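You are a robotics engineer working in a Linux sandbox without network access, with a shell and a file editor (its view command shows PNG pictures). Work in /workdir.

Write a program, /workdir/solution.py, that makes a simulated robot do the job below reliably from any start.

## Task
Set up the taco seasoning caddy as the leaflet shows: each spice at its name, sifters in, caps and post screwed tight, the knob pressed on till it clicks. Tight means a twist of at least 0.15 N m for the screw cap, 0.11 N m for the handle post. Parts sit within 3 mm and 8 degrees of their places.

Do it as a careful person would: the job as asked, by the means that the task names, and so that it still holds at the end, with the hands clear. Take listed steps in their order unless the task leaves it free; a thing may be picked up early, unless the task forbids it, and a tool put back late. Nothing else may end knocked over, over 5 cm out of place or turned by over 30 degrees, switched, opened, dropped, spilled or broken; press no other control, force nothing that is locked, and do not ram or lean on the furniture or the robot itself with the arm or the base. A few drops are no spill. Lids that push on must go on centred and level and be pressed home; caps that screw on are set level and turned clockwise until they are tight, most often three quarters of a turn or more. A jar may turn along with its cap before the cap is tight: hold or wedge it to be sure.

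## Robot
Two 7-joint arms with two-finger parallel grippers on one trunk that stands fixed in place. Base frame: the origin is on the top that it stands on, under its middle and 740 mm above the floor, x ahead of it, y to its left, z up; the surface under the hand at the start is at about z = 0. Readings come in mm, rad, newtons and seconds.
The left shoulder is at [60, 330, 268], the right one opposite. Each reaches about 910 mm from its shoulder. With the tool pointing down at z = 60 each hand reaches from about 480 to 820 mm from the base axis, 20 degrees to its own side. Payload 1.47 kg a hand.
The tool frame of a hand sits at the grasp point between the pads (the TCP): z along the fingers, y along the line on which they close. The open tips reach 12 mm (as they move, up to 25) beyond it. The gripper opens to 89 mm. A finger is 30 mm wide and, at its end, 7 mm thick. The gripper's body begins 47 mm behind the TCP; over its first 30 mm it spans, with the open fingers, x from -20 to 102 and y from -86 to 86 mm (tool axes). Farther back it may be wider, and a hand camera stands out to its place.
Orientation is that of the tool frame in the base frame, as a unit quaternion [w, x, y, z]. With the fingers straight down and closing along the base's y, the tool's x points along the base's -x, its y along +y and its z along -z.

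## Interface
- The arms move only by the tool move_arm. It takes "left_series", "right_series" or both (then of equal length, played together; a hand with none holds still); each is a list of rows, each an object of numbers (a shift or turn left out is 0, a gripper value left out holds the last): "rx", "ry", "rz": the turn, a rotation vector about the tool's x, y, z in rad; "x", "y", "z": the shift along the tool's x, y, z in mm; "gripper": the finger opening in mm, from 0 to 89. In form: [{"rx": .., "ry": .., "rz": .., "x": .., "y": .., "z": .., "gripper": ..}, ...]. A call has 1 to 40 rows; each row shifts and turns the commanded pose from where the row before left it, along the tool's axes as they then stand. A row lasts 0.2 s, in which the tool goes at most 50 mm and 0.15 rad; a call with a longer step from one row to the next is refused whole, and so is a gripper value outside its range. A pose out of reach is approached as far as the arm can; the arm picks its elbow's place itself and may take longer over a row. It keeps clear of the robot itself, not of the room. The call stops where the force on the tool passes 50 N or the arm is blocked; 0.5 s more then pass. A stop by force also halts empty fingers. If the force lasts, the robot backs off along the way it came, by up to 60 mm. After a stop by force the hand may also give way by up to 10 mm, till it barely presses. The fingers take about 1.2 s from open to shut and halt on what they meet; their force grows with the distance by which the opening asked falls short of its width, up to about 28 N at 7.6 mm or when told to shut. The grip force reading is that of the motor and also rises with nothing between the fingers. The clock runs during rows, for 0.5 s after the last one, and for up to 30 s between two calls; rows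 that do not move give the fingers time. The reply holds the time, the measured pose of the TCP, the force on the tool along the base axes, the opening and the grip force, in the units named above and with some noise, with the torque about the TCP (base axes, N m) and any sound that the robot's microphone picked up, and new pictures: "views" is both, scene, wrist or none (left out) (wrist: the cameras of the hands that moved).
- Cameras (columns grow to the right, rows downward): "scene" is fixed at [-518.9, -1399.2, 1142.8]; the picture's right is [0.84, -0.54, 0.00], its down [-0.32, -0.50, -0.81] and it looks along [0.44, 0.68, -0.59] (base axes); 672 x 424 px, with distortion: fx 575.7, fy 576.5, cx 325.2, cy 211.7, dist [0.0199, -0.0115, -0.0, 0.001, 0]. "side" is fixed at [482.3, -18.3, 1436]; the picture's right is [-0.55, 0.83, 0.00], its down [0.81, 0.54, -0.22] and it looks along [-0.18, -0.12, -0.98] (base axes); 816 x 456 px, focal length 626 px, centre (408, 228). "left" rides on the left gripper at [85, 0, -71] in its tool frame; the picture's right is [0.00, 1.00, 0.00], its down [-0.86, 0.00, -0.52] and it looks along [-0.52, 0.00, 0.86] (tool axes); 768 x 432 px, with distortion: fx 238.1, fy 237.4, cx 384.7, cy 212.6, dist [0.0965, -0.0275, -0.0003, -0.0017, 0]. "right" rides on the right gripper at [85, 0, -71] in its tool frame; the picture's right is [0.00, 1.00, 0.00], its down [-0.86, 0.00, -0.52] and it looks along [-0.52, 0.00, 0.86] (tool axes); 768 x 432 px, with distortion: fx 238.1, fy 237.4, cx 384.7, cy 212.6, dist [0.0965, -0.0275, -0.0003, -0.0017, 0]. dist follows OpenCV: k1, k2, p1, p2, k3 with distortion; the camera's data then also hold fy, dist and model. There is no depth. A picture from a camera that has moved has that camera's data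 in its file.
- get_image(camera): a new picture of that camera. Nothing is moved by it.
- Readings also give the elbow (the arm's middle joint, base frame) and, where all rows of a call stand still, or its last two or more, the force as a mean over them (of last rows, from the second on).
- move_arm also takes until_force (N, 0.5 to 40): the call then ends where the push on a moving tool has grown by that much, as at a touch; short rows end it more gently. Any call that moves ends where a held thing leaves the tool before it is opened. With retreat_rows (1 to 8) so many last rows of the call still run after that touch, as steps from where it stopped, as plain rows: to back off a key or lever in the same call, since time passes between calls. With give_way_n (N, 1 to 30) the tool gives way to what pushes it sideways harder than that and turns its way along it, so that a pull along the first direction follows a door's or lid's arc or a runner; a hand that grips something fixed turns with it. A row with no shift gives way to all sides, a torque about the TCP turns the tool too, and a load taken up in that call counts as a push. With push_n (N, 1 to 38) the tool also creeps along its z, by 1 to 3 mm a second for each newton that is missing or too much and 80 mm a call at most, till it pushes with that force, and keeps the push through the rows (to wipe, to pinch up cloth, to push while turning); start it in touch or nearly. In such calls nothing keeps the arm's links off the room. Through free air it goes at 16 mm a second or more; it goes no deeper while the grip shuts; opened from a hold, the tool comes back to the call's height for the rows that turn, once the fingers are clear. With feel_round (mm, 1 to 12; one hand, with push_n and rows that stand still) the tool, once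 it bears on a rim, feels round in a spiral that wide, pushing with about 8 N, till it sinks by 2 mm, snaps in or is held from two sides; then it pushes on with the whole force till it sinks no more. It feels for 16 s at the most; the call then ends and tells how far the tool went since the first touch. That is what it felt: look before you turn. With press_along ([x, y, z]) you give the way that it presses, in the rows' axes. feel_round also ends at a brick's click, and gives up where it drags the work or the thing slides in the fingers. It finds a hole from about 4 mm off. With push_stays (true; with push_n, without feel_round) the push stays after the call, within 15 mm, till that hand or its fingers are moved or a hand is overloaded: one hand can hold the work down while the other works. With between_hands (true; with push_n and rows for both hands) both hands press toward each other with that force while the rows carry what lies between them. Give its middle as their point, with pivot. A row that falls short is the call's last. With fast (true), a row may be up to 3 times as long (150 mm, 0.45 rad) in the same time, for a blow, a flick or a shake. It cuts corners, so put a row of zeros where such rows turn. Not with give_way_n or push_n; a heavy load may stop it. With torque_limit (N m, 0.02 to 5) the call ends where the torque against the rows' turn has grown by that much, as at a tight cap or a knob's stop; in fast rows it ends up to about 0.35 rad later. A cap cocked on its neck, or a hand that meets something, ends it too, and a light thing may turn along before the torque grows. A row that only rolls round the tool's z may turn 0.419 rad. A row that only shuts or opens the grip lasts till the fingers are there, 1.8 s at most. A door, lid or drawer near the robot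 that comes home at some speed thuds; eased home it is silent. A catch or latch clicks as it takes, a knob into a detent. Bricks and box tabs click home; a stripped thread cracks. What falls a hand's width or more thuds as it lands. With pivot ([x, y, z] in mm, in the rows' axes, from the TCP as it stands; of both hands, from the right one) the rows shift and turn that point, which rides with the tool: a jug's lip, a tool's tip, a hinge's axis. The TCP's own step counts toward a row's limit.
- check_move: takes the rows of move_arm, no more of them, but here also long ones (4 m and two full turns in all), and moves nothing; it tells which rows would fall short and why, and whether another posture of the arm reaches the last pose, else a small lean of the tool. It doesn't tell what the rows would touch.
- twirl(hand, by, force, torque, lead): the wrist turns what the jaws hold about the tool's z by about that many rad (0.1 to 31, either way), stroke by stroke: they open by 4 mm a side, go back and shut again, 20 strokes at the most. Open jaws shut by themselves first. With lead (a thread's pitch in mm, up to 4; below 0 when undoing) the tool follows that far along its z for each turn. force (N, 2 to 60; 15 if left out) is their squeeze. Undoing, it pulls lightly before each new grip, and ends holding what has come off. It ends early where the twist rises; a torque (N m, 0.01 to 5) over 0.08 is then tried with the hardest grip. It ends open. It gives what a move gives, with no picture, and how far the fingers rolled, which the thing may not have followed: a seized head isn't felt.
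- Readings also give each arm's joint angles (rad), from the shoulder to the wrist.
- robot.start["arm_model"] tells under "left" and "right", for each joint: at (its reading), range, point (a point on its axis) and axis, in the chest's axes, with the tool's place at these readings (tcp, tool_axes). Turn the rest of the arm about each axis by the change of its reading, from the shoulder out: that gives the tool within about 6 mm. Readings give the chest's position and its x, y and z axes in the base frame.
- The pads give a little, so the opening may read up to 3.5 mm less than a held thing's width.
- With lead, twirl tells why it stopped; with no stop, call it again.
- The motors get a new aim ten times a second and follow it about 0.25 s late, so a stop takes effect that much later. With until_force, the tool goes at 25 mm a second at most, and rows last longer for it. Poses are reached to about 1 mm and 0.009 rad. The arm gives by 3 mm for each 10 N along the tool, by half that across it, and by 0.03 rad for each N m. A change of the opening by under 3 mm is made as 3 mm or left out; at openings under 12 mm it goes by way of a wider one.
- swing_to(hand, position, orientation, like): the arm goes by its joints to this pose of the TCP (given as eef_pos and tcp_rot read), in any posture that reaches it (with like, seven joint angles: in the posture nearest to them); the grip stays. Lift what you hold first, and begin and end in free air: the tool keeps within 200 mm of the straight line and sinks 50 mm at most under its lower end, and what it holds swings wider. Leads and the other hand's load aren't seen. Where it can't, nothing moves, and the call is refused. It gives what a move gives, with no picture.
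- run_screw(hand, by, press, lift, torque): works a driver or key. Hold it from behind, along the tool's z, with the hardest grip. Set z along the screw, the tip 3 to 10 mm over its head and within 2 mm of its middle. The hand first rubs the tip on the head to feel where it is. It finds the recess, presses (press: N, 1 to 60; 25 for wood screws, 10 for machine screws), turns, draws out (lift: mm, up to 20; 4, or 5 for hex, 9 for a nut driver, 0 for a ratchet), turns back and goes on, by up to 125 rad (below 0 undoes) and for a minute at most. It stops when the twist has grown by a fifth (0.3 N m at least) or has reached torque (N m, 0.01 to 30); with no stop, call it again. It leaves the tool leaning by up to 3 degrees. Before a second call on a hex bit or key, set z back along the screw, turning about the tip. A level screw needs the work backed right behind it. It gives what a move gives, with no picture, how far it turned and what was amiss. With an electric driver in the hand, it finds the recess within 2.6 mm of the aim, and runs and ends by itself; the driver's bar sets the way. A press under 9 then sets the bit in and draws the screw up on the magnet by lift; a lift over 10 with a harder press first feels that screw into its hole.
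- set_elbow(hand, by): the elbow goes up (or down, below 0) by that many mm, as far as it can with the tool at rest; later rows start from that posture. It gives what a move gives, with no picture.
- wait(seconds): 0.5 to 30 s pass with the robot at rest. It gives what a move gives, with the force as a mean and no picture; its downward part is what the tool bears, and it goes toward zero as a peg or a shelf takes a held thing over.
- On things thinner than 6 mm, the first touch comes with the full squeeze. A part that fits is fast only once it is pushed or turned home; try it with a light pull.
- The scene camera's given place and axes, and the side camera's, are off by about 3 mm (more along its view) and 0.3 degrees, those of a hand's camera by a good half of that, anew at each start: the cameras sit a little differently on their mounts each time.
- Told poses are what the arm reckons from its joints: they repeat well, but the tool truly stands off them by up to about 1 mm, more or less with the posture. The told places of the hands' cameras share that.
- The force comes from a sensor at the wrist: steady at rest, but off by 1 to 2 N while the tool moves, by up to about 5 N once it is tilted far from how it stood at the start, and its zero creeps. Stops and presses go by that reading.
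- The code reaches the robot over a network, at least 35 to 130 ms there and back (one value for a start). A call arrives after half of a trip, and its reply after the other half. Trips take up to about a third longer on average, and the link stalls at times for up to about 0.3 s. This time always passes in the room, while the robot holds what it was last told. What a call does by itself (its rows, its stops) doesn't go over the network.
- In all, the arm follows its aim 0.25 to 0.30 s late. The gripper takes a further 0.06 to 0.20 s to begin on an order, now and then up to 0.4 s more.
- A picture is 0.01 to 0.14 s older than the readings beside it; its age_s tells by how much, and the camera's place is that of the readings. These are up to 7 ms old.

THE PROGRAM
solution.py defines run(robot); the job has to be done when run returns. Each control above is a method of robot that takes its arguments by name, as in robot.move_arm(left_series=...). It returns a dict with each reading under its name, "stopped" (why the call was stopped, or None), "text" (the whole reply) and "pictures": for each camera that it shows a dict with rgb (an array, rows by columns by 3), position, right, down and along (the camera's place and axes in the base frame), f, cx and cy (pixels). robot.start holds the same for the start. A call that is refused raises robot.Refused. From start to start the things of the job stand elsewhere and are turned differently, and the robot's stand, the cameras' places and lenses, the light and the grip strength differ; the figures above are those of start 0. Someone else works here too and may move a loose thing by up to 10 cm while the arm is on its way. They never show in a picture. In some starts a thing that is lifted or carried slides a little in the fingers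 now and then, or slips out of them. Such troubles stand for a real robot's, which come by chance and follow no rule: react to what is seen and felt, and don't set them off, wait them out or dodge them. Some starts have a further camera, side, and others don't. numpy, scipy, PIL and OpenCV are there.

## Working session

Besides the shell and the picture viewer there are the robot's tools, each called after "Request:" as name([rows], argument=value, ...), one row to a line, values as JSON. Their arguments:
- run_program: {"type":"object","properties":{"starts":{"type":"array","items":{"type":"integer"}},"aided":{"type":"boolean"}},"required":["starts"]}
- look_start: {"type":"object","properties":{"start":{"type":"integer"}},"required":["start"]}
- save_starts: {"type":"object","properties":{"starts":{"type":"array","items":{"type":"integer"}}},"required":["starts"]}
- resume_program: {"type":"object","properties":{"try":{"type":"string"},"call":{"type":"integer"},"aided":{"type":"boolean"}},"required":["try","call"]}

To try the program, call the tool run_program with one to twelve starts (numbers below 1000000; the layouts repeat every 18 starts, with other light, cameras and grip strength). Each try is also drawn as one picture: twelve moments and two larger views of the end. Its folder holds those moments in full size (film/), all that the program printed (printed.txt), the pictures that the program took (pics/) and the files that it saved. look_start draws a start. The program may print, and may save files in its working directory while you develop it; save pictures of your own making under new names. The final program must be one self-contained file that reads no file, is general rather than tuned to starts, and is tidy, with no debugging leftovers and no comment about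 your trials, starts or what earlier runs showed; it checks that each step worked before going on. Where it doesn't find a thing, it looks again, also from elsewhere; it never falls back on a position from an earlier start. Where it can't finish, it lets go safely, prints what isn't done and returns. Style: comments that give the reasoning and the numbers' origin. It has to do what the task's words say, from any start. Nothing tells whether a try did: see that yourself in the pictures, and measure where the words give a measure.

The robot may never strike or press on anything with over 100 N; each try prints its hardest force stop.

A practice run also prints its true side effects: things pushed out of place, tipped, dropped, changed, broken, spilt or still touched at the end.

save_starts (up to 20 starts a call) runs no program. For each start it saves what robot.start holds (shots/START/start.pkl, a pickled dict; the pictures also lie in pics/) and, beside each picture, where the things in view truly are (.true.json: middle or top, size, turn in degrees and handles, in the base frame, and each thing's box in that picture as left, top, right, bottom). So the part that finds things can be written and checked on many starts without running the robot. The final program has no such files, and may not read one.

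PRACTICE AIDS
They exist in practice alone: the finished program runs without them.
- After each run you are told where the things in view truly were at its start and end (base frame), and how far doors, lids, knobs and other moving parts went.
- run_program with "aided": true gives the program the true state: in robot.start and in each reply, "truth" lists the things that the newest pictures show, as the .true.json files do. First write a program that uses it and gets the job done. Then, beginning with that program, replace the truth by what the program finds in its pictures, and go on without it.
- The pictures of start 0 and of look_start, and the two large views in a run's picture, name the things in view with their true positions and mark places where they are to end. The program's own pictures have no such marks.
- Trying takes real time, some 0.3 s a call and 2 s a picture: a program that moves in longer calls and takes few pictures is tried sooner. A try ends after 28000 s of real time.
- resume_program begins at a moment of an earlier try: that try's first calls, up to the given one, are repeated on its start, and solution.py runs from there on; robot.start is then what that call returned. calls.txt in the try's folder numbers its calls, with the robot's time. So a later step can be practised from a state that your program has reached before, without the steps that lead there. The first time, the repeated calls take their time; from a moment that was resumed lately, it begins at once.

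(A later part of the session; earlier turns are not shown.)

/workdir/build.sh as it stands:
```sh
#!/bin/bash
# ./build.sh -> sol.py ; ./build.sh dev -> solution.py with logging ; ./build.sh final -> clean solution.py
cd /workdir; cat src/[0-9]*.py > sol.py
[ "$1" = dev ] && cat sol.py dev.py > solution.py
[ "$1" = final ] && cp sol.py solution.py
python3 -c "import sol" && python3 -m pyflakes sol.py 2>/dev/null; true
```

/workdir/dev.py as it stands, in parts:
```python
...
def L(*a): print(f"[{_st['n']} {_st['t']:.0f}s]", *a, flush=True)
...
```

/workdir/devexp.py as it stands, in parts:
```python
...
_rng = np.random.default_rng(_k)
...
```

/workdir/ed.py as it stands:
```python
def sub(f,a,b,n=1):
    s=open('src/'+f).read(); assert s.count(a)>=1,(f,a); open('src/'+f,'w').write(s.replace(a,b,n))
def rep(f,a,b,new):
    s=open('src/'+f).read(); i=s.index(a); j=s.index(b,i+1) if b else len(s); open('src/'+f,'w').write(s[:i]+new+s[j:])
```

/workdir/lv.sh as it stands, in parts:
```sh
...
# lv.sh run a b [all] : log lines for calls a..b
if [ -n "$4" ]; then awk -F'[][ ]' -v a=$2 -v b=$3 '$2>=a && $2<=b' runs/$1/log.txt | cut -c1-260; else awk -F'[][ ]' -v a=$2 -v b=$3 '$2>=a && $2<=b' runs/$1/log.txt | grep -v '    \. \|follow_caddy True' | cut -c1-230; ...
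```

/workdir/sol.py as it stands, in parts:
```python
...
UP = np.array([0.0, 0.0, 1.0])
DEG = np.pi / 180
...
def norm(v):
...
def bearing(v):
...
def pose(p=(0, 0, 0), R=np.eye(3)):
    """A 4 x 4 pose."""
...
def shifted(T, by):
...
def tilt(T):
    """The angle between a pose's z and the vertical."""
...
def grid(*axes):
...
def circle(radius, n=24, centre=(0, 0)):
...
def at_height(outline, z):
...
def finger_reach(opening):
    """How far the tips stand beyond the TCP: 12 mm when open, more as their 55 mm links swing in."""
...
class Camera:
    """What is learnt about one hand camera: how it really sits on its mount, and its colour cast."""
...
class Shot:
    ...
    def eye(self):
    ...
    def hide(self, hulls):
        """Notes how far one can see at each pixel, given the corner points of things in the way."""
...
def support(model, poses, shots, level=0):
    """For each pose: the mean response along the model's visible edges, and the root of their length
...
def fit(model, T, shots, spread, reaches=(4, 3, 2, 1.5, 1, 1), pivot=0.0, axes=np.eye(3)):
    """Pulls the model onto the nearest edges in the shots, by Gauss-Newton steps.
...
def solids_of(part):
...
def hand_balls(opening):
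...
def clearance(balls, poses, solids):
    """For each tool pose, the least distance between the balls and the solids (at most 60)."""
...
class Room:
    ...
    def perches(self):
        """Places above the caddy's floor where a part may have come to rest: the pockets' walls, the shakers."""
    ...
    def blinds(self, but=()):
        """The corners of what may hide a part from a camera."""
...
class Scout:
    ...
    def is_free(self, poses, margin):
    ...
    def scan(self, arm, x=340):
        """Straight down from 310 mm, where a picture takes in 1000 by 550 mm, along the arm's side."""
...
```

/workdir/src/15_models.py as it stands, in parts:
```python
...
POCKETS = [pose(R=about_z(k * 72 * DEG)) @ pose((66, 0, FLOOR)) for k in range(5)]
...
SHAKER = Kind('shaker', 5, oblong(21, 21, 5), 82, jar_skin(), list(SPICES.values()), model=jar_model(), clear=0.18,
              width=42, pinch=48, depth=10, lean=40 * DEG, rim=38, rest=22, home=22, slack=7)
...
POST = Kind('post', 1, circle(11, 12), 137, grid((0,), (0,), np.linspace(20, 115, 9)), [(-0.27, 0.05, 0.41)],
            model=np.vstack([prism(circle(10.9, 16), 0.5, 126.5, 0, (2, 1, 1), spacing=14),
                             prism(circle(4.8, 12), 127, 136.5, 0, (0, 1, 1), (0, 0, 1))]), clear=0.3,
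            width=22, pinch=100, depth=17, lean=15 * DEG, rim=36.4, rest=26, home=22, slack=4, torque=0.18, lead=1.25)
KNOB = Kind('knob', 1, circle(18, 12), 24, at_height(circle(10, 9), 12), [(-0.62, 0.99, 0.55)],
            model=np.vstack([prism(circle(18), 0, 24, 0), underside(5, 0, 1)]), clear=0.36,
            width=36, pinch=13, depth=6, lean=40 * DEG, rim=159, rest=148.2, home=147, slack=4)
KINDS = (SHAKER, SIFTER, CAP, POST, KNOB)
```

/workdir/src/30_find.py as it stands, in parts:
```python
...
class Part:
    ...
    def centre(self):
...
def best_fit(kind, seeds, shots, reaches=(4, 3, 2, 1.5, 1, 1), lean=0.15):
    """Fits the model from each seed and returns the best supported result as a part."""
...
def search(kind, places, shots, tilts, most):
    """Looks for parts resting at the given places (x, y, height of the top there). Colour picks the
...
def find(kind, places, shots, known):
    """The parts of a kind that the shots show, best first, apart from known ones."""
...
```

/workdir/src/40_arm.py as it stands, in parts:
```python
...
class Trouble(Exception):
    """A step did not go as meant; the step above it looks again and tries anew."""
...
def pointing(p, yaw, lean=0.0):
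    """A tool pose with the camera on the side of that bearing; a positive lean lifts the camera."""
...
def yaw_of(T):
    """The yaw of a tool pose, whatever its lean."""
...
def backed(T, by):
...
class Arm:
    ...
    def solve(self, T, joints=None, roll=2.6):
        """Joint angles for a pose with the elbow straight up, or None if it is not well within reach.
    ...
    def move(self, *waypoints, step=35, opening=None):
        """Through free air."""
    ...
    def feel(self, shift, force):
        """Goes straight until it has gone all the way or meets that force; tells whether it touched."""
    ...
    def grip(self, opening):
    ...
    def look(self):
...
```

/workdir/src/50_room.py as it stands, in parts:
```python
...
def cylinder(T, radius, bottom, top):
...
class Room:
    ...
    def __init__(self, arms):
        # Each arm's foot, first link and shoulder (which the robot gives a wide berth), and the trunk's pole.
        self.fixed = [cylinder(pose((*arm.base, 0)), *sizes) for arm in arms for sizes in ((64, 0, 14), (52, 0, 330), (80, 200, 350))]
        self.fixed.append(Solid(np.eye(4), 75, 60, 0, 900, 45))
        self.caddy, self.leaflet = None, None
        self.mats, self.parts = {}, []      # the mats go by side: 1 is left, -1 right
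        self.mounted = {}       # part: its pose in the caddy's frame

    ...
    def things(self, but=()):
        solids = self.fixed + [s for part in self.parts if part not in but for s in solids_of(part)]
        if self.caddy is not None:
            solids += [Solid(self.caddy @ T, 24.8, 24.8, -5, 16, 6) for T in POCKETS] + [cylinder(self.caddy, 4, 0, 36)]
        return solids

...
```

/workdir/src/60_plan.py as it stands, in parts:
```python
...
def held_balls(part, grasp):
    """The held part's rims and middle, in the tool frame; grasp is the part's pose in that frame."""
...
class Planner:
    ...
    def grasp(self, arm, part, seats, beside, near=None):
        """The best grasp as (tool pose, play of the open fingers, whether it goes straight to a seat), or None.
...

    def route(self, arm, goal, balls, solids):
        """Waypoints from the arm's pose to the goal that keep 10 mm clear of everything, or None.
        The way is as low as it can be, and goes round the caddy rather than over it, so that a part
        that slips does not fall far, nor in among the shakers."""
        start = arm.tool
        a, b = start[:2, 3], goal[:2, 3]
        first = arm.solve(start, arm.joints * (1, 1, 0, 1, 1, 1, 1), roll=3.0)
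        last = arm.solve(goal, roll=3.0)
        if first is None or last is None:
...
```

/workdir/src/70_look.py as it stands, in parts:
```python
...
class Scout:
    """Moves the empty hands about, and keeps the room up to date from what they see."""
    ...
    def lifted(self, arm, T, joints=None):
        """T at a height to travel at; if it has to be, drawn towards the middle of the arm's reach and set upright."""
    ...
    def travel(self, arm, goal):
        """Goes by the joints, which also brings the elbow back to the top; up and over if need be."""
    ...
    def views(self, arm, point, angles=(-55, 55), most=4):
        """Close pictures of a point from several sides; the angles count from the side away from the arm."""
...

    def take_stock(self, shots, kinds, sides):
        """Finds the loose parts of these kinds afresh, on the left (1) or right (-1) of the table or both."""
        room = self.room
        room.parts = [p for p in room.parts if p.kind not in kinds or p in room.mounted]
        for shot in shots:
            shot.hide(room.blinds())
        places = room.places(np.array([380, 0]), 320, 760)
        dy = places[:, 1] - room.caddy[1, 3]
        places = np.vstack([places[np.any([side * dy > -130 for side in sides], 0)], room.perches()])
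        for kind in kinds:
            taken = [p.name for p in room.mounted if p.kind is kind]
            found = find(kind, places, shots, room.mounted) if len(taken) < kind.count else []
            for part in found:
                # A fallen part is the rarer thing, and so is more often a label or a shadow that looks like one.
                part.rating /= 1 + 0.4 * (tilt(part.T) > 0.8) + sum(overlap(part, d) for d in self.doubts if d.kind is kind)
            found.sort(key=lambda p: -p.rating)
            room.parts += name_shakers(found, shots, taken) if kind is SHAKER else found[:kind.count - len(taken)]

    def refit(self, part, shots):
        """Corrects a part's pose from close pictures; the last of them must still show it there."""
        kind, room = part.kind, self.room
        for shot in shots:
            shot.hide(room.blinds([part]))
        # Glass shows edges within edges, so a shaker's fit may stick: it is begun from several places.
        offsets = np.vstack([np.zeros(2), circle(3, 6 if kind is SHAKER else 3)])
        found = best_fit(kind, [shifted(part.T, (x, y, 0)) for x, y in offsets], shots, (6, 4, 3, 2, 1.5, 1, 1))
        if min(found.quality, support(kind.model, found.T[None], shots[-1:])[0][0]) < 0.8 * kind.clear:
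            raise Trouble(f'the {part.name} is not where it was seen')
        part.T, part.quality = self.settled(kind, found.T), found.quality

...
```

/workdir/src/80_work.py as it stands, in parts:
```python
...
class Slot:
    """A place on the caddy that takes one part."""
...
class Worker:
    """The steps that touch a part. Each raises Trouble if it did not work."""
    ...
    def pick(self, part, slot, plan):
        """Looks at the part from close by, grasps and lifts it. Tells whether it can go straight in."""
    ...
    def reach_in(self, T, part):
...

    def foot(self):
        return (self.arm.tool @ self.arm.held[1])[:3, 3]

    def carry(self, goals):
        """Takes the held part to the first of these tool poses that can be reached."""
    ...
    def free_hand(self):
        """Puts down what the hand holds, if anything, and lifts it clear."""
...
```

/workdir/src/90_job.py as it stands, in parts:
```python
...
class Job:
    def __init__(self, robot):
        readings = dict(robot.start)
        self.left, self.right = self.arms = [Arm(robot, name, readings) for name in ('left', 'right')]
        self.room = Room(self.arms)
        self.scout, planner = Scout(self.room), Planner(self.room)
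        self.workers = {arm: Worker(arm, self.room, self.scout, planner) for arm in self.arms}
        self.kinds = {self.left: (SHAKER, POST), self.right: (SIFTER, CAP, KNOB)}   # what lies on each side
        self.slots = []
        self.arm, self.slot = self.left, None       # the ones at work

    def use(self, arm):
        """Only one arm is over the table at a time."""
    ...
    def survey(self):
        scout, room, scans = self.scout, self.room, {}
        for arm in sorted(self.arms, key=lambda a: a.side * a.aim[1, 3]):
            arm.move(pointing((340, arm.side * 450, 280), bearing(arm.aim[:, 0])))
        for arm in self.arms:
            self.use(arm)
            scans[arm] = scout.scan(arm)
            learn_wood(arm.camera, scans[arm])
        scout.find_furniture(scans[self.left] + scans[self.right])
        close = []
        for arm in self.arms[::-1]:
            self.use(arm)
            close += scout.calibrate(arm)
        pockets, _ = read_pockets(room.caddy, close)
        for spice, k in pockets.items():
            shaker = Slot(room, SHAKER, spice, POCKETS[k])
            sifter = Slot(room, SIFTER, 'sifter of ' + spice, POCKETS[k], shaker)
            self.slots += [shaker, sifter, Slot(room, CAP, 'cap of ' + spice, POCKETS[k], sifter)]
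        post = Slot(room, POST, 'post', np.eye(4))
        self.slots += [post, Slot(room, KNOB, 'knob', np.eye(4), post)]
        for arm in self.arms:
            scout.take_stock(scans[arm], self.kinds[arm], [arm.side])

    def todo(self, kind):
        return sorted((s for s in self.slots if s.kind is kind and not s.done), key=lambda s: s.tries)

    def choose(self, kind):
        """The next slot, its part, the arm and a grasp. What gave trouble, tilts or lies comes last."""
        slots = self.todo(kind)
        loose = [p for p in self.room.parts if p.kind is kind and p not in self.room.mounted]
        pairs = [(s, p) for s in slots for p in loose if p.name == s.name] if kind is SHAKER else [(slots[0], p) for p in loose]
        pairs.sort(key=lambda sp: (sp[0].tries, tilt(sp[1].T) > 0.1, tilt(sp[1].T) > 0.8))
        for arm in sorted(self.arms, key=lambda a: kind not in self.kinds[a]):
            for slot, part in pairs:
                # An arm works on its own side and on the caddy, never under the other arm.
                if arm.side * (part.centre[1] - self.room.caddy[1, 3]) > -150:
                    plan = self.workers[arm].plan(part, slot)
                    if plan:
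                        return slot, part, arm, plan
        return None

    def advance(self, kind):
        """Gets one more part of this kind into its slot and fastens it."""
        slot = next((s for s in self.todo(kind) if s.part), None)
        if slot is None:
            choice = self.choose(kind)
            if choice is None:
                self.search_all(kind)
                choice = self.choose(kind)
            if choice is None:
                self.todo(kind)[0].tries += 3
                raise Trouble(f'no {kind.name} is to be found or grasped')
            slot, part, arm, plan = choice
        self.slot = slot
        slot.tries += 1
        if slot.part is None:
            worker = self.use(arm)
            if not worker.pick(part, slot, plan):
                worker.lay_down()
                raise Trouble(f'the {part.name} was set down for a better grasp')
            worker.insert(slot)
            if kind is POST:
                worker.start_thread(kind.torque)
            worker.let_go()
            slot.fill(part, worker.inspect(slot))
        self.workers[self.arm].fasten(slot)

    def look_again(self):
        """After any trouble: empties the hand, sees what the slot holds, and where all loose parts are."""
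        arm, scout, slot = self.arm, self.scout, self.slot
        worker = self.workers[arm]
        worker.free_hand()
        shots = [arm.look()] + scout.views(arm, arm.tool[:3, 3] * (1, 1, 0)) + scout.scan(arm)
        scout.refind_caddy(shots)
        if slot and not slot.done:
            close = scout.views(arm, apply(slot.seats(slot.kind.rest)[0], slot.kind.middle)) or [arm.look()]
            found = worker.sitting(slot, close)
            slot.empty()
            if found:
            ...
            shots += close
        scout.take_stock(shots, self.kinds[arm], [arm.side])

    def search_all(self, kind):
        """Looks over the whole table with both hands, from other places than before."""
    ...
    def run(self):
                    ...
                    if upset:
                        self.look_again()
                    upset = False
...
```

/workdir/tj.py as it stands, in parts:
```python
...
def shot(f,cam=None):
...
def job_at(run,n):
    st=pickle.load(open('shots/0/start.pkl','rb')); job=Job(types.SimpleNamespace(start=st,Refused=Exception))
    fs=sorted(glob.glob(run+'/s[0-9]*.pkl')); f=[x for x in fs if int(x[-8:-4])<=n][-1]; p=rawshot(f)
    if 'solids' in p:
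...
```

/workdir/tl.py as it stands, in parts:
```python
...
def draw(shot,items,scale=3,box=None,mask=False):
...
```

```bash
cd /workdir; ./build.sh; cat > t17.py <<'E'
from tj import *
rows=[]
for run in sorted(glob.glob('runs/018_start*')+glob.glob('runs/016_start[57]')):
    fs=sorted(glob.glob(run+'/s[0-9]*.pkl')); ns=[int(f[-8:-4]) for f in fs]; stage=0; name=None
    for l in open(run+'/log.txt'):
        if 'choose ==' in l: stage=0; c=np.array(re.search(r': \w+ \[(.*?)\]',l).group(1).split(),float)
        m=re.match(r'\[(\d+) \d+s\] (refit |TROUBLE in refit)',l)
        if not m: continue
        n=int(m.group(1)); stage+=1; i=ns.index(n)
        job,p=job_at(run,n); cam=Camera(); cam.mount=p['mount']; cam.wood=p['wood']
        at=n-ns[i-1]==3 and stage>1 and norm(p['tool'][:3,3]-c)<60
        shots=[shot(f,cam) for f in fs[i-(2 if at else 1):i+1]]
        part=min([q for q in job.room.parts if q not in job.room.mounted],key=lambda q:norm(q.centre-c)); kind=part.kind
        for s in shots: s.hide(job.room.blinds([part]))
        offsets = np.vstack([np.zeros(2), circle(3, 6 if kind is SHAKER else 3)])
        f = best_fit(kind, [shifted(part.T, (x, y, 0)) for x, y in offsets], shots, (6, 4, 3, 2, 1.5, 1, 1))
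        a=fit(kind.model,f.T,shots[-1:],(1.5,1.5,0),(3,2,1.5,1))[0]
        tr=[norm(np.array(t['centre'])-f.centre) for t in p['truth'] or [] if kind.name[:3] in t['name']]
        rows.append((kind.name,at,round(min(tr+[999]),1),round(f.quality,2),round(support(kind.model,f.T[None],shots[-1:])[0][0],2),round(support(kind.model,a[None],shots[-1:])[0][0],2),round(norm((a-f.T)[:3,3]),1),round(tilt(f.T)/DEG),run[5:],n))
for k in KINDS:
  for at in (False,True):
    r=sorted([x for x in rows if x[0]==k.name and x[1]==at],key=lambda x:x[5])
    print(k.name,at,len(r),'median',r and r[len(r)//2][5])
    for x in r:
        if x[5]<0.36 or 4<x[2]<900: print('   ',*x[2:])
E
python3 t17.py
```

```text
shaker False 47 median 0.51
    62.0 0.3 0.03 0.04 1.1 1 016_start7 64
    184.7 0.08 0.06 0.08 1.1 86 018_start1015 141
    56.3 0.33 0.07 0.08 0.9 89 018_start8 154
    69.6 0.34 0.16 0.16 0.3 87 018_start1010 199
    8.1 0.22 0.24 0.25 0.4 2 018_start1015 111
shaker True 44 median 0.56
    70.4 0.25 -0.04 -0.04 0.3 86 018_start1010 202
    7.1 0.21 0.13 0.16 0.6 3 018_start1015 114
    1.7 0.48 0.29 0.28 0.6 91 018_start3 129
sifter False 25 median 0.64
sifter True 25 median 0.57
    70.7 0.4 -0.04 -0.04 0.9 0 018_start3 244
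    51.0 0.44 0.02 0.02 0.0 1 016_start5 174
cap False 26 median 0.69
cap True 25 median 0.61
post False 9 median 0.52
post True 9 median 0.48
knob False 5 median 0.68
knob True 5 median 0.7
```

```bash
cd /workdir; python3 - <<'E'
from ed import *
sub('70_look.py','''        if min(found.quality, support(kind.model, found.T[None], shots[-1:])[0][0]) < 0.8 * kind.clear:''',
'''        # From so near, a part has a support of 0.3 to 0.7, and its empty place less than 0.2.
        if min(found.quality, support(kind.model, found.T[None], shots[-1:])[0][0]) < 0.22:''')
rep('70_look.py','    def take_stock','            for part in found:','''    def take_stock(self, shots, kinds, sides):
        """Finds the loose parts of these kinds afresh, on the left (1) or right (-1) of the table or both."""
        room = self.room

        def within(points):
            return np.any([side * (points[..., 1] - room.caddy[1, 3]) > -150 for side in sides], 0)

        room.parts = [p for p in room.parts if p.kind not in kinds or p in room.mounted or not within(p.centre)]
        for shot in shots:
            shot.hide(room.blinds())
        places = room.places(np.array([380, 0]), 320, 760)
        places = np.vstack([places[within(places)], room.perches()])
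        for kind in kinds:
            known = [p for p in room.parts if p.kind is kind or p in room.mounted]
            taken = [p.name for p in known if p.kind is kind]
            found = find(kind, places, shots, known) if len(taken) < kind.count else []
''')
sub('60_plan.py','''    def route(self''','''    def shove(self, arm, part):
        """For a part that is too hemmed in to grasp: a pose of the shut fingers behind it and a stroke
        that pushes it into the open, or None."""
        room, hull, fingers = self.room, part.hull, hand_balls(0)
        things, ground, body = room.things([part]), room.ground(), held_balls(part, part.T)
        rated = []
        for way in at_height(circle(1, 24), 0):
            slides = [pose(way * d + 3 * UP) for d in (0, 15, 30, 45, 60)]
            space = clearance(body, slides, things + ground[-1:])
            if space.min() > min(space[0], 2) - 2 and clearance(body, slides, ground).min() > -1:
                rated.append((min(space[-1], 45) - 0.05 * abs(norm(part.centre[:2] + 60 * way[:2] - arm.base) - 450), way))
        for _, way in sorted(rated, key=lambda r: -r[0]):
            behind = part.centre + way * (((hull - part.centre) @ way).min() - 21)
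            # Low down, so as not to topple it; with the fingers' edges first, which stand square.
            for height, yaw, lean in grid(hull[:, 2].min() + np.array([4, 10, 18]), (0, 180, 90, 270), (0, 25, -25)):
                T = backed(pointing((*behind[:2], height), bearing(way) + yaw * DEG, lean * DEG), finger_reach(0))
                coming, going = [backed(T, d) for d in (0, 15, 40, 80)], [shifted(T, way * d) for d in (25, 50, 70)]
                if height < hull[:, 2].max() - 3 and clearance(fingers, coming, solids_of(part)).min() > 1 \\
                        and clearance(fingers, coming + going, things + ground).min() > 1.5 \\
                        and all(arm.solve(P) is not None for P in (T, coming[-1], going[-1])):
                    return T, 70 * way
        return None

    def route(self''')
sub('80_work.py','''    def foot(self):''','''    def shove(self, part):
        """Pushes a part that cannot be grasped away from what hems it in."""
        arm, scout = self.arm, self.scout
        scout.doubts.append(Part(part.kind, part.T))
        scout.refit(part, scout.views(arm, part.centre) or [arm.look()])
        scout.doubts.pop()
        plan = self.planner.shove(arm, part)
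        if plan is None:
            raise Trouble(f'there is no way to push the {part.name} free')
        T, stroke = plan
        scout.travel(arm, scout.lifted(arm, backed(T, 80)))
        arm.move(backed(T, 80), opening=0)
        self.reach_in(T, part)
        arm.feel(stroke, 6)
        arm.move(shifted(arm.aim, -0.1 * stroke))

    def foot(self):''')
rep('90_job.py','    def choose(self','        self.slot = slot','''    def options(self, kind):
        """Yields open slots, each with a part and an arm for it. What gave trouble, tilts or lies comes last."""
        slots = self.todo(kind)
        loose = [p for p in self.room.parts if p.kind is kind and p not in self.room.mounted]
        pairs = [(s, p) for s in slots for p in loose if p.name == s.name] if kind is SHAKER else [(slots[0], p) for p in loose]
        pairs.sort(key=lambda sp: (sp[0].tries, tilt(sp[1].T) > 0.1, tilt(sp[1].T) > 0.8))
        for arm in sorted(self.arms, key=lambda a: kind not in self.kinds[a]):
            for slot, part in pairs:
                # An arm works on its own side and on the caddy, never under the other arm.
                if arm.side * (part.centre[1] - self.room.caddy[1, 3]) > -150:
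                    yield slot, part, arm

    def choose(self, kind):
        """The first of the options that has a grasp, with that grasp."""
        for slot, part, arm in self.options(kind):
            plan = self.workers[arm].plan(part, slot)
            if plan:
                return slot, part, arm, plan
        return None

    def make_room(self, kind):
        """Nothing can be grasped: pushes a part into the open, if one can be pushed."""
        self.todo(kind)[0].tries += 2
        for self.slot, part, arm in self.options(kind):
            if self.planner.shove(arm, part):
                self.use(arm).shove(part)
                raise Trouble(f'the {part.name} was pushed into the open')
        raise Trouble(f'no {kind.name} is to be found or grasped')

    def advance(self, kind):
        """Gets one more part of this kind into its slot and fastens it."""
        slot = next((s for s in self.todo(kind) if s.part), None)
        if slot is None:
            choice = self.choose(kind)
            if choice is None:
                self.search_all(kind)
                choice = self.choose(kind)
            if choice is None:
                return self.make_room(kind)
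            slot, part, arm, plan = choice
''')
sub('90_job.py','''        self.scout, planner = Scout(self.room), Planner(self.room)
        self.workers = {arm: Worker(arm, self.room, self.scout, planner) for arm in self.arms}''','''        self.scout, self.planner = Scout(self.room), Planner(self.room)
        self.workers = {arm: Worker(arm, self.room, self.scout, self.planner) for arm in self.arms}''')
sub('90_job.py','def look_again(self):','def look_again(self, kind):')
sub('90_job.py','self.look_again()','self.look_again(kind)')
sub('90_job.py','scout.take_stock(shots, self.kinds[arm], [arm.side])\n\n    def search_all','scout.take_stock(shots, [k for k in KINDS if k is kind or k in self.kinds[arm]], [arm.side])\n\n    def search_all')
E
./build.sh; cat > t16.py <<'E'
from tj import *
for run,n,name,h in (('runs/018_start1010',280,'CHILLI','left'),('runs/018_start1012',150,'PAPRIKA','left'),('runs/018_start1009',570,'knob','right')):
    job,p=job_at(run,n); arm=getattr(job,h); part=[q for q in job.room.parts if q.name==name][0]
    print(part.centre.round(),tilt(part.T)/DEG)
    kind=part.kind; slot=Slot(job.room,kind,name,POCKETS[0] if kind is SHAKER else np.eye(4))
    if kind is KNOB: slot.below=Slot(job.room,POST,'post',np.eye(4)); slot.below.part=[q for q in job.room.parts if q.kind is POST][0]
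    for _ in range(3):
        t=time.time(); plan=job.planner.shove(arm,part)
        if plan is None: print('none',time.time()-t); break
        print(plan[0][:3,3].round(),round(yaw_of(plan[0])/DEG),round(180-tilt(plan[0])/DEG),plan[1].round(),round(time.time()-t,1))
        part.T=shifted(part.T,plan[1]*60/70); part.T=shifted(part.T,(job.room.height(part.centre[:2])[0]-part.hull[:,2].min())*UP)
        g=job.workers[arm].plan(part,slot); print('  grasp',g is not None)
        if g: break
E
python3 t16.py
```

```text
[413. 240.  28.] 89.41599712784283
[460. 193.  41.] -135 0 [-49.  49.   0.] 0.4
  grasp True
[405. 434.  30.] 90.38598522968363
none 0.4185607433319092
[ 546. -227.   19.] 91.39800780924448
[ 506. -227.   40.] -105 25 [ 68. -18.   0.] 0.7
  grasp True
```

```bash
cd /workdir; cat > t16.py <<'E'
from tj import *
run='runs/018_start1012'
job,p=job_at(run,150); arm=job.left; part=[q for q in job.room.parts if q.name=='PAPRIKA'][0]
ims=[]
for n in (58,60):
    s=shot(f'{run}/s{n:04d}.pkl'); ims.append(cv2.resize(draw(s,[(SHAKER.model,part.T)],4,(part.centre,130)),(600,600)))
cv2.imwrite('tmp/a.png',np.hstack(ims))
print([(q.name,q.centre.round(),q.T[:3,2].round(2)) for q in job.room.parts if q.centre[1]>200])
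room=job.room; things, ground, body = room.things([part]), room.ground(), held_balls(part, part.T)
for way in at_height(circle(1, 12), 0):
    slides = [pose(way * d + 3 * UP) for d in (0, 15, 30, 45, 60)]
    print(way.round(1),clearance(body, slides, things + ground[-1:]).round(),clearance(body, slides, ground).round())
E
python3 t16.py
```

```text
[('post', array([417., 361.,  19.]), array([-0.68, -0.73, -0.  ])), ('GARLIC', array([170., 264.,  41.]), array([-0.01,  0.01,  1.  ])), ('CHILLI', array([411., 299.,  47.]), array([ 0.  , -0.01,  1.  ])), ('OREGANO', array([347., 410.,  48.]), array([0.02, 0.01, 1.  ])), ('PAPRIKA', array([405., 434.,  30.]), array([-0.51, -0.86, -0.01]))]
[1. 0. 0.] [-4.  5. -6. -7.  3.] [2. 2. 2. 2. 2.]
[0.9 0.5 0. ] [-4.  7.  7.  2. -0.] [2. 2. 2. 2. 2.]
[0.5 0.9 0. ] [-4.  1. 14. 26. 29.] [2. 2. 2. 2. 2.]
[0. 1. 0.] [-4. -3. 11. 24. 36.] [2. 2. 2. 2. 2.]
[-0.5  0.9  0. ] [-4. -7.  2.  5. 14.] [2. 2. 2. 2. 2.]
[-0.9  0.5  0. ] [ -4. -14.  -9. -14. -13.] [2. 2. 2. 2. 2.]
[-1.  0.  0.] [ -4. -19. -12.  -6. -15.] [2. 2. 2. 2. 2.]
[-0.9 -0.5  0. ] [ -4. -15. -13. -17.  -7.] [2. 2. 2. 2. 2.]
[-0.5 -0.9  0. ] [-4. -9. -5. -8. -5.] [2. 2. 2. 2. 2.]
[-0. -1.  0.] [-4. -1. -5. -8. -8.] [2. 2. 2. 2. 2.]
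[ 0.5 -0.9  0. ] [-4.  1. -8. -8. -1.] [2. 2. 2. 2. 2.]
[ 0.9 -0.5  0. ] [-4.  1. -8. -3. -1.] [2. 2. 2. 2. 2.]
```

View /workdir/tmp/a.png

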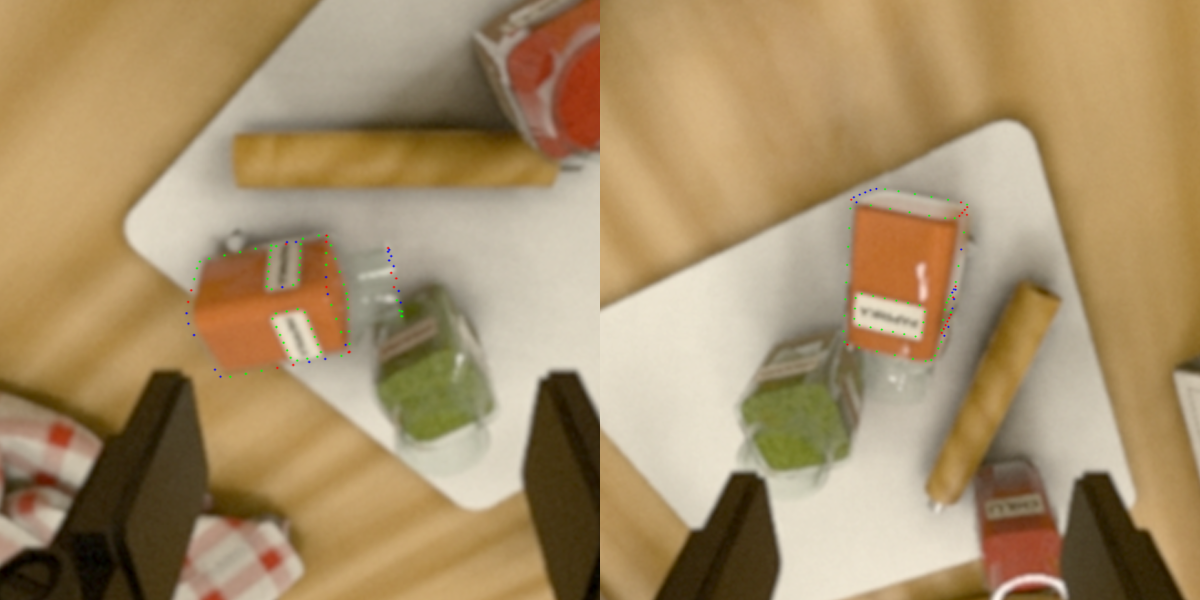

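```bash
cd /workdir; python3 - <<'E'
from ed import *
sub('50_room.py','''        self.mounted = {}  ''','''        self.pegs = []          # the little peg that the post is parked on
        self.mounted = {}  ''')
sub('50_room.py','solids = self.fixed + [s for part','solids = self.fixed + self.pegs + [s for part')
sub('90_job.py','''            scout.take_stock(scans[arm], self.kinds[arm], [arm.side])
''','''            scout.take_stock(scans[arm], self.kinds[arm], [arm.side])
        room.pegs = [cylinder(part.T, 3, 0, 10) for part in room.parts if part.kind is POST and tilt(part.T) < 0.1]
''')
E
cat >> devexp.py <<'E'
if _k >= 2000:
    Job.survey = _old_survey; Worker.insert = _old_insert
    def _run(self):
        self.survey(); room = self.room
        for arm in (self.left, self.right):
            w = self.use(arm); self.slot = None
            parts = [p for p in room.parts if p.kind in self.kinds[arm]]
            parts.sort(key=lambda p: p.kind is not POST)
            for part in parts:
                slot = Slot(room, part.kind, 'x', POCKETS[0] if part.kind not in (POST, KNOB) else np.eye(4))
                try:
                    plan = w.plan(part, slot)
                    if not plan: continue
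                    w.pick(part, slot, plan)
                    for _ in range(200):
                        p = np.array([_rng.uniform(200, 450), room.caddy[1, 3] + arm.side * _rng.uniform(120, 400), 0])
                        lean = _rng.choice([-50, -45, -40, 45, 50, 60]) * DEG
                        T = pointing(p + (_rng.uniform(90, 170) + 60 * (part.kind is POST)) * UP, _rng.uniform(0, 6.3), lean)
                        if arm.solve(T, roll=2) is None or not self.scout.is_free([T], 20): continue
                        try: w.carry([T]); break
                        except NoWay: pass
                    arm.held = None; arm.grip(part.kind.width + 20); room.parts.remove(part)
                except Trouble:
                    arm.held = None
                try: w.free_hand()
                except Trouble: pass
            L('SCAN', arm.name); shots = self.scout.scan(arm)
            seen = {}
            for f in sorted(os.listdir('.')):
                pass
            L('VIEWS', arm.name)
            for x in (240, 420):
                for y in (170, 330):
                    self.scout.views(arm, np.array([x, room.caddy[1, 3] + arm.side * y, 0]))
            L('ENDVIEWS', arm.name)
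        self.slots = []
    Job.run = _run
E
./build.sh dev; python3 -c "import solution" 2>&1 | tail -1; timeout 500 python3 t12.py 5 6 jar,post | tail -8
```

```text
ValueError: invalid literal for int() with base 10: '/workdir'
OK  7 shaker lying [122. 204.] near 77 d 140 1s L55 sl35 j0.3 >[518. 384.] t0 j-2.5 views(1, 5) | L0 sl0 j-1.5 | {'clear': 5.9}
OK  8 post lying [347. 153.] near 161 d 337 2s L45 sl45 j0.6 >[571. 231.] t0 j2.1 | L0 sl0 j1.0 | {'clear': 7.4}
OK  4 shaker lying [276. 448.] near 182 d 246 2s L-95 sl5 j-0.4 >[547. 434.] t90 j-0.5 views(1, 5) | L55 sl35 j1.0 >[547. 434.] t0 j-2.5 | L0 sl0 j1.2 | {'clear': 5.9}
OK  3 post lying [532. 328.] near 118 d 473 2s L-90 sl0 j2.0 >[575. 322.] t90 j-0.7 | L45 sl45 j0.7 >[575. 322.] t0 j2.1 | L0 sl0 j0.8 | {'clear': 0.9}
OK  7 shaker lying [315. 316.] near 93 d 255 2s L90 sl0 j-0.2 >[518. 384.] t90 j1.6 views(1, 5) | L-40 sl50 j-2.5 | {'clear': 4.4}
OK  7 post lying [305. 259.] near 116 d 255 3s L-95 sl5 j0.2 >[518. 384.] t90 j-0.4 | L50 sl40 j0.7 >[518. 384.] t0 j2.3 | L0 sl0 j0.7 | {'clear': 1.2}
```

Request:
run_program(starts=[2003,2004,2008,2013,18,20,27], aided=true)

```text
start 2003: the program ran to its end; ended at 477 s after 305 calls; force stops 0; side effects: none; picture: runs/019_start2003/film.png
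truly, at the start (base frame, mm): chilli shaker middle [385.0, 253.0, 48.0], turned 149.0 degrees; cumin shaker middle [270.0, 240.0, 48.0], turned -93.0 degrees; paprika shaker middle [195.0, 114.0, 44.0], turned 35.0 degrees; garlic shaker middle [170.0, 192.0, 41.0], turned -111.0 degrees; oregano shaker middle [468.0, 151.0, 48.0], turned -89.0 degrees; sifter insert middle [252.0, -290.0, 14.0], turned -90.0 degrees; sifter insert middle [217.0, -344.0, 14.0], turned 55.0 degrees; sifter insert middle [248.0, -421.0, 14.0], turned 134.0 degrees; sifter insert middle [317.0, -290.0, 14.0], turned -90.0 degrees; sifter insert middle [179.0, -239.0, 7.0], turned 85.0 degrees; screw cap middle [383.0, -290.0, 19.0], turned -90.0 degrees; screw cap middle [383.0, -365.0, 19.0], turned -90.0 degrees; screw cap middle [416.0, -489.0, 17.0], turned 72.0 degrees; screw cap middle [448.0, -290.0, 19.0], turned -90.0 degrees; screw cap middle [448.0, -365.0, 19.0], turned -90.0 degrees; handle post middle [440.0, 240.0, 76.0], turned -90.0 degrees
truly, at the end (base frame, mm): chilli shaker middle [367.0, 362.0, 21.0], turned -59.0 degrees; cumin shaker middle [341.0, 151.0, 28.0], turned 63.0 degrees; paprika shaker middle [492.0, 109.0, 25.0], turned -180.0 degrees; garlic shaker middle [102.0, 218.0, 41.0], turned -110.0 degrees; oregano shaker middle [284.0, 402.0, 27.0], turned -156.0 degrees; sifter insert middle [332.0, -499.0, 7.0], turned 172.0 degrees; sifter insert middle [411.0, -441.0, 14.0], turned 94.0 degrees; sifter insert middle [404.0, -400.0, 14.0], turned -24.0 degrees; sifter insert middle [433.0, -327.0, 14.0], turned -126.0 degrees; sifter insert middle [410.0, -300.0, 14.0], turned 36.0 degrees; screw cap middle [376.0, -284.0, 19.0], turned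 -84.0 degrees; screw cap middle [373.0, -366.0, 19.0], turned -84.0 degrees; screw cap middle [208.0, -424.0, 17.0], turned 108.0 degrees; screw cap middle [192.0, -296.0, 12.0], turned -61.0 degrees; screw cap middle [448.0, -365.0, 19.0], turned -90.0 degrees; handle post middle [387.0, 62.0, 25.0], turned -37.0 degrees
Not done: everything | [305 477s] END cpu 37 real 559 pics 92 MB 377 |  troubles 4

start 2004: the program ran to its end; ended at 492 s after 309 calls; force stops 0; side effects: none; picture: runs/019_start2004/film.png
truly, at the start (base frame, mm): chilli shaker middle [364.0, 345.0, 48.0], turned -85.0 degrees; cumin shaker middle [178.0, 339.0, 41.0], turned -46.0 degrees; paprika shaker middle [282.0, 235.0, 48.0], turned 19.0 degrees; garlic shaker middle [166.0, 219.0, 41.0], turned 124.0 degrees; oregano shaker middle [450.0, 272.0, 48.0], turned 87.0 degrees; sifter insert middle [299.0, -203.0, 14.0], turned 50.0 degrees; sifter insert middle [175.0, -147.0, 7.0], turned 120.0 degrees; sifter insert middle [242.0, -289.0, 14.0], turned -4.0 degrees; sifter insert middle [300.0, -353.0, 14.0], turned 89.0 degrees; sifter insert middle [174.0, -228.0, 7.0], turned -26.0 degrees; screw cap middle [383.0, -190.0, 19.0], turned -90.0 degrees; screw cap middle [383.0, -265.0, 19.0], turned -90.0 degrees; screw cap middle [408.0, -397.0, 15.0], turned 24.0 degrees; screw cap middle [448.0, -190.0, 19.0], turned -90.0 degrees; screw cap middle [474.0, -297.0, 19.0], turned -44.0 degrees; handle post middle [458.0, 345.0, 76.0], turned -93.0 degrees
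truly, at the end (base frame, mm): chilli shaker middle [386.0, 184.0, 28.0], turned -64.0 degrees; cumin shaker middle [272.0, 242.0, 48.0], turned 102.0 degrees; paprika shaker middle [321.0, 152.0, 26.0], turned -93.0 degrees; garlic shaker middle [144.0, 205.0, 41.0], turned 90.0 degrees; oregano shaker middle [189.0, 184.0, 41.0], turned -161.0 degrees; sifter insert middle [379.0, -158.0, 24.0], turned 46.0 degrees; sifter insert middle [317.0, -159.0, 14.0], turned 15.0 degrees; sifter insert middle [316.0, -313.0, 14.0], turned -9.0 degrees; sifter insert middle [280.0, -121.0, 7.0], turned -138.0 degrees; sifter insert middle [510.0, -221.0, 7.0], turned -4.0 degrees; screw cap middle [385.0, -189.0, 19.0], turned -91.0 degrees; screw cap middle [442.0, -244.0, 19.0], turned -145.0 degrees; screw cap middle [316.0, -253.0, 19.0], turned 108.0 degrees; screw cap middle [362.0, -235.0, 19.0], turned -101.0 degrees; screw cap middle [177.0, -111.0, 12.0], turned 65.0 degrees; handle post middle [384.0, 302.0, 18.0], turned -132.0 degrees
Not done: everything | [309 492s] END cpu 36 real 607 pics 93 MB 362 |  troubles 2

start 2008: the program ran to its end; ended at 465 s after 305 calls; force stops 0; side effects: none; picture: runs/019_start2008/film.png
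truly, at the start (base frame, mm): chilli shaker middle [439.0, 294.0, 48.0], turned -57.0 degrees; cumin shaker middle [175.0, 426.0, 41.0], turned -47.0 degrees; paprika shaker middle [282.0, 369.0, 48.0], turned -72.0 degrees; garlic shaker middle [206.0, 308.0, 45.0], turned -76.0 degrees; oregano shaker middle [408.0, 378.0, 48.0], turned -129.0 degrees; sifter insert middle [240.0, -55.0, 14.0], turned 17.0 degrees; sifter insert middle [248.0, -132.0, 14.0], turned 98.0 degrees; sifter insert middle [303.0, -221.0, 14.0], turned 13.0 degrees; sifter insert middle [245.0, -234.0, 14.0], turned 29.0 degrees; sifter insert middle [317.0, -165.0, 14.0], turned -90.0 degrees; screw cap middle [383.0, -90.0, 19.0], turned -90.0 degrees; screw cap middle [383.0, -165.0, 19.0], turned -90.0 degrees; screw cap middle [373.0, -293.0, 16.0], turned -37.0 degrees; screw cap middle [448.0, -90.0, 19.0], turned -90.0 degrees; screw cap middle [461.0, -159.0, 19.0], turned -118.0 degrees; handle post middle [442.0, 455.0, 76.0], turned -89.0 degrees
truly, at the end (base frame, mm): 
Not done: everything | [305 465s] END cpu 46 real 556 pics 92 MB 466 |  troubles 5

start 2013: the program ran to its end; ended at 487 s after 311 calls; force stops 0; side effects: none; picture: runs/019_start2013/film.png
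truly, at the start (base frame, mm): chilli shaker middle [416.0, 487.0, 48.0], turned 52.0 degrees; cumin shaker middle [270.0, 540.0, 48.0], turned -92.0 degrees; paprika shaker middle [328.0, 475.0, 48.0], turned 43.0 degrees; garlic shaker middle [164.0, 488.0, 41.0], turned -33.0 degrees; oregano shaker middle [457.0, 393.0, 48.0], turned -146.0 degrees; sifter insert middle [252.0, 38.0, 14.0], turned 107.0 degrees; sifter insert middle [172.0, -36.0, 7.0], turned -61.0 degrees; sifter insert middle [284.0, -128.0, 14.0], turned -30.0 degrees; sifter insert middle [313.0, 46.0, 14.0], turned 95.0 degrees; sifter insert middle [317.0, -65.0, 14.0], turned -90.0 degrees; screw cap middle [383.0, 10.0, 19.0], turned -90.0 degrees; screw cap middle [383.0, -65.0, 19.0], turned -90.0 degrees; screw cap middle [352.0, -162.0, 19.0], turned -179.0 degrees; screw cap middle [463.0, 12.0, 19.0], turned 109.0 degrees; screw cap middle [448.0, -65.0, 19.0], turned -90.0 degrees; handle post middle [440.0, 543.0, 76.0], turned -89.0 degrees
truly, at the end (base frame, mm): chilli shaker middle [430.0, 438.0, 28.0], turned -30.0 degrees; cumin shaker middle [209.0, 562.0, 27.0], turned 124.0 degrees; paprika shaker middle [310.0, 386.0, 28.0], turned 62.0 degrees; garlic shaker middle [292.0, 640.0, 21.0], turned -139.0 degrees; oregano shaker middle [364.0, 421.0, 48.0], turned -144.0 degrees; sifter insert middle [318.0, -303.0, 7.0], turned -169.0 degrees; sifter insert middle [320.0, -124.0, 14.0], turned 126.0 degrees; sifter insert middle [339.0, -98.0, 14.0], turned 25.0 degrees; sifter insert middle [234.0, -154.0, 14.0], turned 51.0 degrees; sifter insert middle [313.0, -64.0, 14.0], turned -89.0 degrees; screw cap middle [245.0, 36.0, 29.0], turned -107.0 degrees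; screw cap middle [356.0, -63.0, 19.0], turned 116.0 degrees; screw cap middle [310.0, -190.0, 16.0], turned -55.0 degrees; screw cap middle [391.0, -39.0, 28.0], turned -9.0 degrees; screw cap middle [422.0, 4.0, 19.0], turned 150.0 degrees; handle post middle [347.0, 519.0, 18.0], turned 99.0 degrees
Not done: everything | [311 487s] END cpu 53 real 595 pics 93 MB 466 |  troubles 3

start 18: the program ran to its end; ended at 1319 s after 632 calls; force stops 0; side effects: none; picture: runs/019_start18/film.png
truly, at the start (base frame, mm): chilli shaker middle [532.0, 62.0, 21.0], turned 170.0 degrees; cumin shaker middle [270.0, 140.0, 48.0], turned -93.0 degrees; paprika shaker middle [161.0, 12.0, 41.0], turned -120.0 degrees; garlic shaker middle [164.0, 117.0, 41.0], turned 19.0 degrees; oregano shaker middle [478.0, -7.0, 48.0], turned -153.0 degrees; sifter insert middle [173.0, -367.0, 7.0], turned 26.0 degrees; sifter insert middle [175.0, -441.0, 7.0], turned 113.0 degrees; sifter insert middle [283.0, -555.0, 14.0], turned 20.0 degrees; sifter insert middle [310.0, -351.0, 14.0], turned 84.0 degrees; sifter insert middle [317.0, -465.0, 14.0], turned -90.0 degrees; screw cap middle [383.0, -390.0, 19.0], turned -90.0 degrees; screw cap middle [420.0, -470.0, 19.0], turned 120.0 degrees; screw cap middle [355.0, -590.0, 16.0], turned 57.0 degrees; screw cap middle [448.0, -390.0, 19.0], turned -90.0 degrees; screw cap middle [492.0, -460.0, 17.0], turned -176.0 degrees; handle post middle [440.0, 140.0, 76.0], turned -90.0 degrees
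truly, at the end (base frame, mm): chilli shaker middle [279.0, -200.0, 63.0], turned 0.0 degrees; cumin shaker middle [325.0, -262.0, 63.0], turned -109.0 degrees; paprika shaker middle [399.0, -239.0, 63.0], turned -127.0 degrees; garlic shaker middle [399.0, -161.0, 63.0], turned 34.0 degrees; oregano shaker middle [325.0, -138.0, 63.0], turned -162.0 degrees; sifter insert middle [399.0, -161.0, 103.0], turned 117.0 degrees; sifter insert middle [325.0, -262.0, 103.0], turned 16.0 degrees; sifter insert middle [280.0, -200.0, 103.0], turned 98.0 degrees; sifter insert middle [399.0, -239.0, 103.0], turned -83.0 degrees; screw cap middle [279.0, -200.0, 102.0], turned 168.0 degrees; screw cap middle [325.0, -262.0, 102.0], turned 15.0 degrees; screw cap middle [399.0, -161.0, 102.0], turned -42.0 degrees; screw cap middle [399.0, -239.0, 102.0], turned 179.0 degrees; screw cap middle [325.0, -138.0, 102.0], turned -18.0 degrees; handle post middle [345.0, -200.0, 91.0], turned 58.0 degrees; handle knob middle [345.0, -200.0, 159.0], turned 77.0 degrees
The caddy is set up. | [632 1319s] END cpu 226 real 1941 pics 193 MB 655 |  troubles 3

start 20: the program ran to its end; ended at 1190 s after 567 calls; force stops 0; side effects: none; picture: runs/019_start20/film.png
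truly, at the start (base frame, mm): chilli shaker middle [459.0, 175.0, 48.0], turned -152.0 degrees; cumin shaker middle [320.0, 340.0, 48.0], turned -145.0 degrees; paprika shaker middle [223.0, 239.0, 48.0], turned 111.0 degrees; garlic shaker middle [169.0, 162.0, 41.0], turned -114.0 degrees; oregano shaker middle [471.0, 249.0, 48.0], turned 104.0 degrees; sifter insert middle [224.0, -164.0, 14.0], turned -172.0 degrees; sifter insert middle [173.0, -144.0, 7.0], turned -176.0 degrees; sifter insert middle [290.0, -319.0, 14.0], turned 64.0 degrees; sifter insert middle [223.0, -227.0, 14.0], turned -27.0 degrees; sifter insert middle [301.0, -156.0, 14.0], turned -46.0 degrees; screw cap middle [383.0, -190.0, 19.0], turned -90.0 degrees; screw cap middle [383.0, -265.0, 19.0], turned -90.0 degrees; screw cap middle [337.0, -419.0, 12.0], turned 93.0 degrees; screw cap middle [492.0, -196.0, 17.0], turned 105.0 degrees; screw cap middle [448.0, -265.0, 19.0], turned -90.0 degrees; handle post middle [440.0, 340.0, 76.0], turned -90.0 degrees
truly, at the end (base frame, mm): chilli shaker middle [279.0, 0.0, 63.0], turned 179.0 degrees; cumin shaker middle [325.0, -63.0, 63.0], turned -109.0 degrees; paprika shaker middle [398.0, -39.0, 63.0], turned 143.0 degrees; garlic shaker middle [398.0, 39.0, 63.0], turned -145.0 degrees; oregano shaker middle [325.0, 63.0, 63.0], turned 107.0 degrees; sifter insert middle [324.0, -62.0, 103.0], turned 180.0 degrees; sifter insert middle [325.0, 64.0, 103.0], turned -174.0 degrees; sifter insert middle [398.0, -39.0, 103.0], turned 53.0 degrees; sifter insert middle [398.0, 40.0, 103.0], turned -22.0 degrees; sifter insert middle [279.0, 1.0, 103.0], turned -47.0 degrees; screw cap middle [325.0, -63.0, 102.0], turned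 170.0 degrees; screw cap middle [398.0, -39.0, 102.0], turned -168.0 degrees; screw cap middle [398.0, 39.0, 102.0], turned 28.0 degrees; screw cap middle [325.0, 63.0, 102.0], turned 7.0 degrees; screw cap middle [279.0, 0.0, 102.0], turned 170.0 degrees; handle post middle [345.0, 0.0, 91.0], turned 140.0 degrees
The caddy is set up. | [567 1190s] END cpu 176 real 1764 pics 173 MB 651 |  troubles 3

start 27: the program ran to its end; ended at 2006 s after 934 calls; force stops 0; side effects: none; picture: runs/019_start27/film.png
truly, at the start (base frame, mm): chilli shaker middle [436.0, 244.0, 48.0], turned -117.0 degrees; cumin shaker middle [320.0, 347.0, 48.0], turned 63.0 degrees; paprika shaker middle [235.0, 281.0, 48.0], turned -180.0 degrees; garlic shaker middle [250.0, 182.0, 48.0], turned -132.0 degrees; oregano shaker middle [357.0, 242.0, 48.0], turned -144.0 degrees; sifter insert middle [251.0, -168.0, 14.0], turned -124.0 degrees; sifter insert middle [218.0, -245.0, 14.0], turned -137.0 degrees; sifter insert middle [248.0, -309.0, 14.0], turned -133.0 degrees; sifter insert middle [317.0, -190.0, 14.0], turned -90.0 degrees; sifter insert middle [317.0, -265.0, 14.0], turned -90.0 degrees; screw cap middle [383.0, -190.0, 19.0], turned -90.0 degrees; screw cap middle [383.0, -265.0, 19.0], turned -90.0 degrees; screw cap middle [325.0, -360.0, 19.0], turned -119.0 degrees; screw cap middle [475.0, -180.0, 19.0], turned 158.0 degrees; screw cap middle [467.0, -295.0, 19.0], turned 44.0 degrees; handle post middle [436.0, 351.0, 76.0], turned -90.0 degrees
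truly, at the end (base frame, mm): chilli shaker middle [279.0, 0.0, 63.0], turned 0.0 degrees; cumin shaker middle [325.0, -63.0, 63.0], turned 72.0 degrees; paprika shaker middle [399.0, -39.0, 63.0], turned 142.0 degrees; garlic shaker middle [399.0, 39.0, 63.0], turned -145.0 degrees; oregano shaker middle [325.0, 62.0, 63.0], turned -165.0 degrees; sifter insert middle [399.0, -39.0, 104.0], turned -136.0 degrees; sifter insert middle [326.0, -63.0, 103.0], turned -140.0 degrees; sifter insert middle [325.0, 63.0, 103.0], turned -131.0 degrees; sifter insert middle [399.0, 39.0, 103.0], turned -93.0 degrees; sifter insert middle [280.0, 1.0, 103.0], turned -76.0 degrees; screw cap middle [399.0, -39.0, 102.0], turned 173.0 degrees; screw cap middle [279.0, 0.0, 102.0], turned -141.0 degrees; screw cap middle [325.0, -63.0, 102.0], turned 172.0 degrees; screw cap middle [325.0, 62.0, 102.0], turned 89.0 degrees; screw cap middle [399.0, 39.0, 102.0], turned -25.0 degrees; handle post middle [324.0, -23.0, 45.0], turned -122.0 degrees
Not done: post, knob | [934 2006s] END cpu 990 real 3688 pics 337 MB 995 |  troubles 10
```

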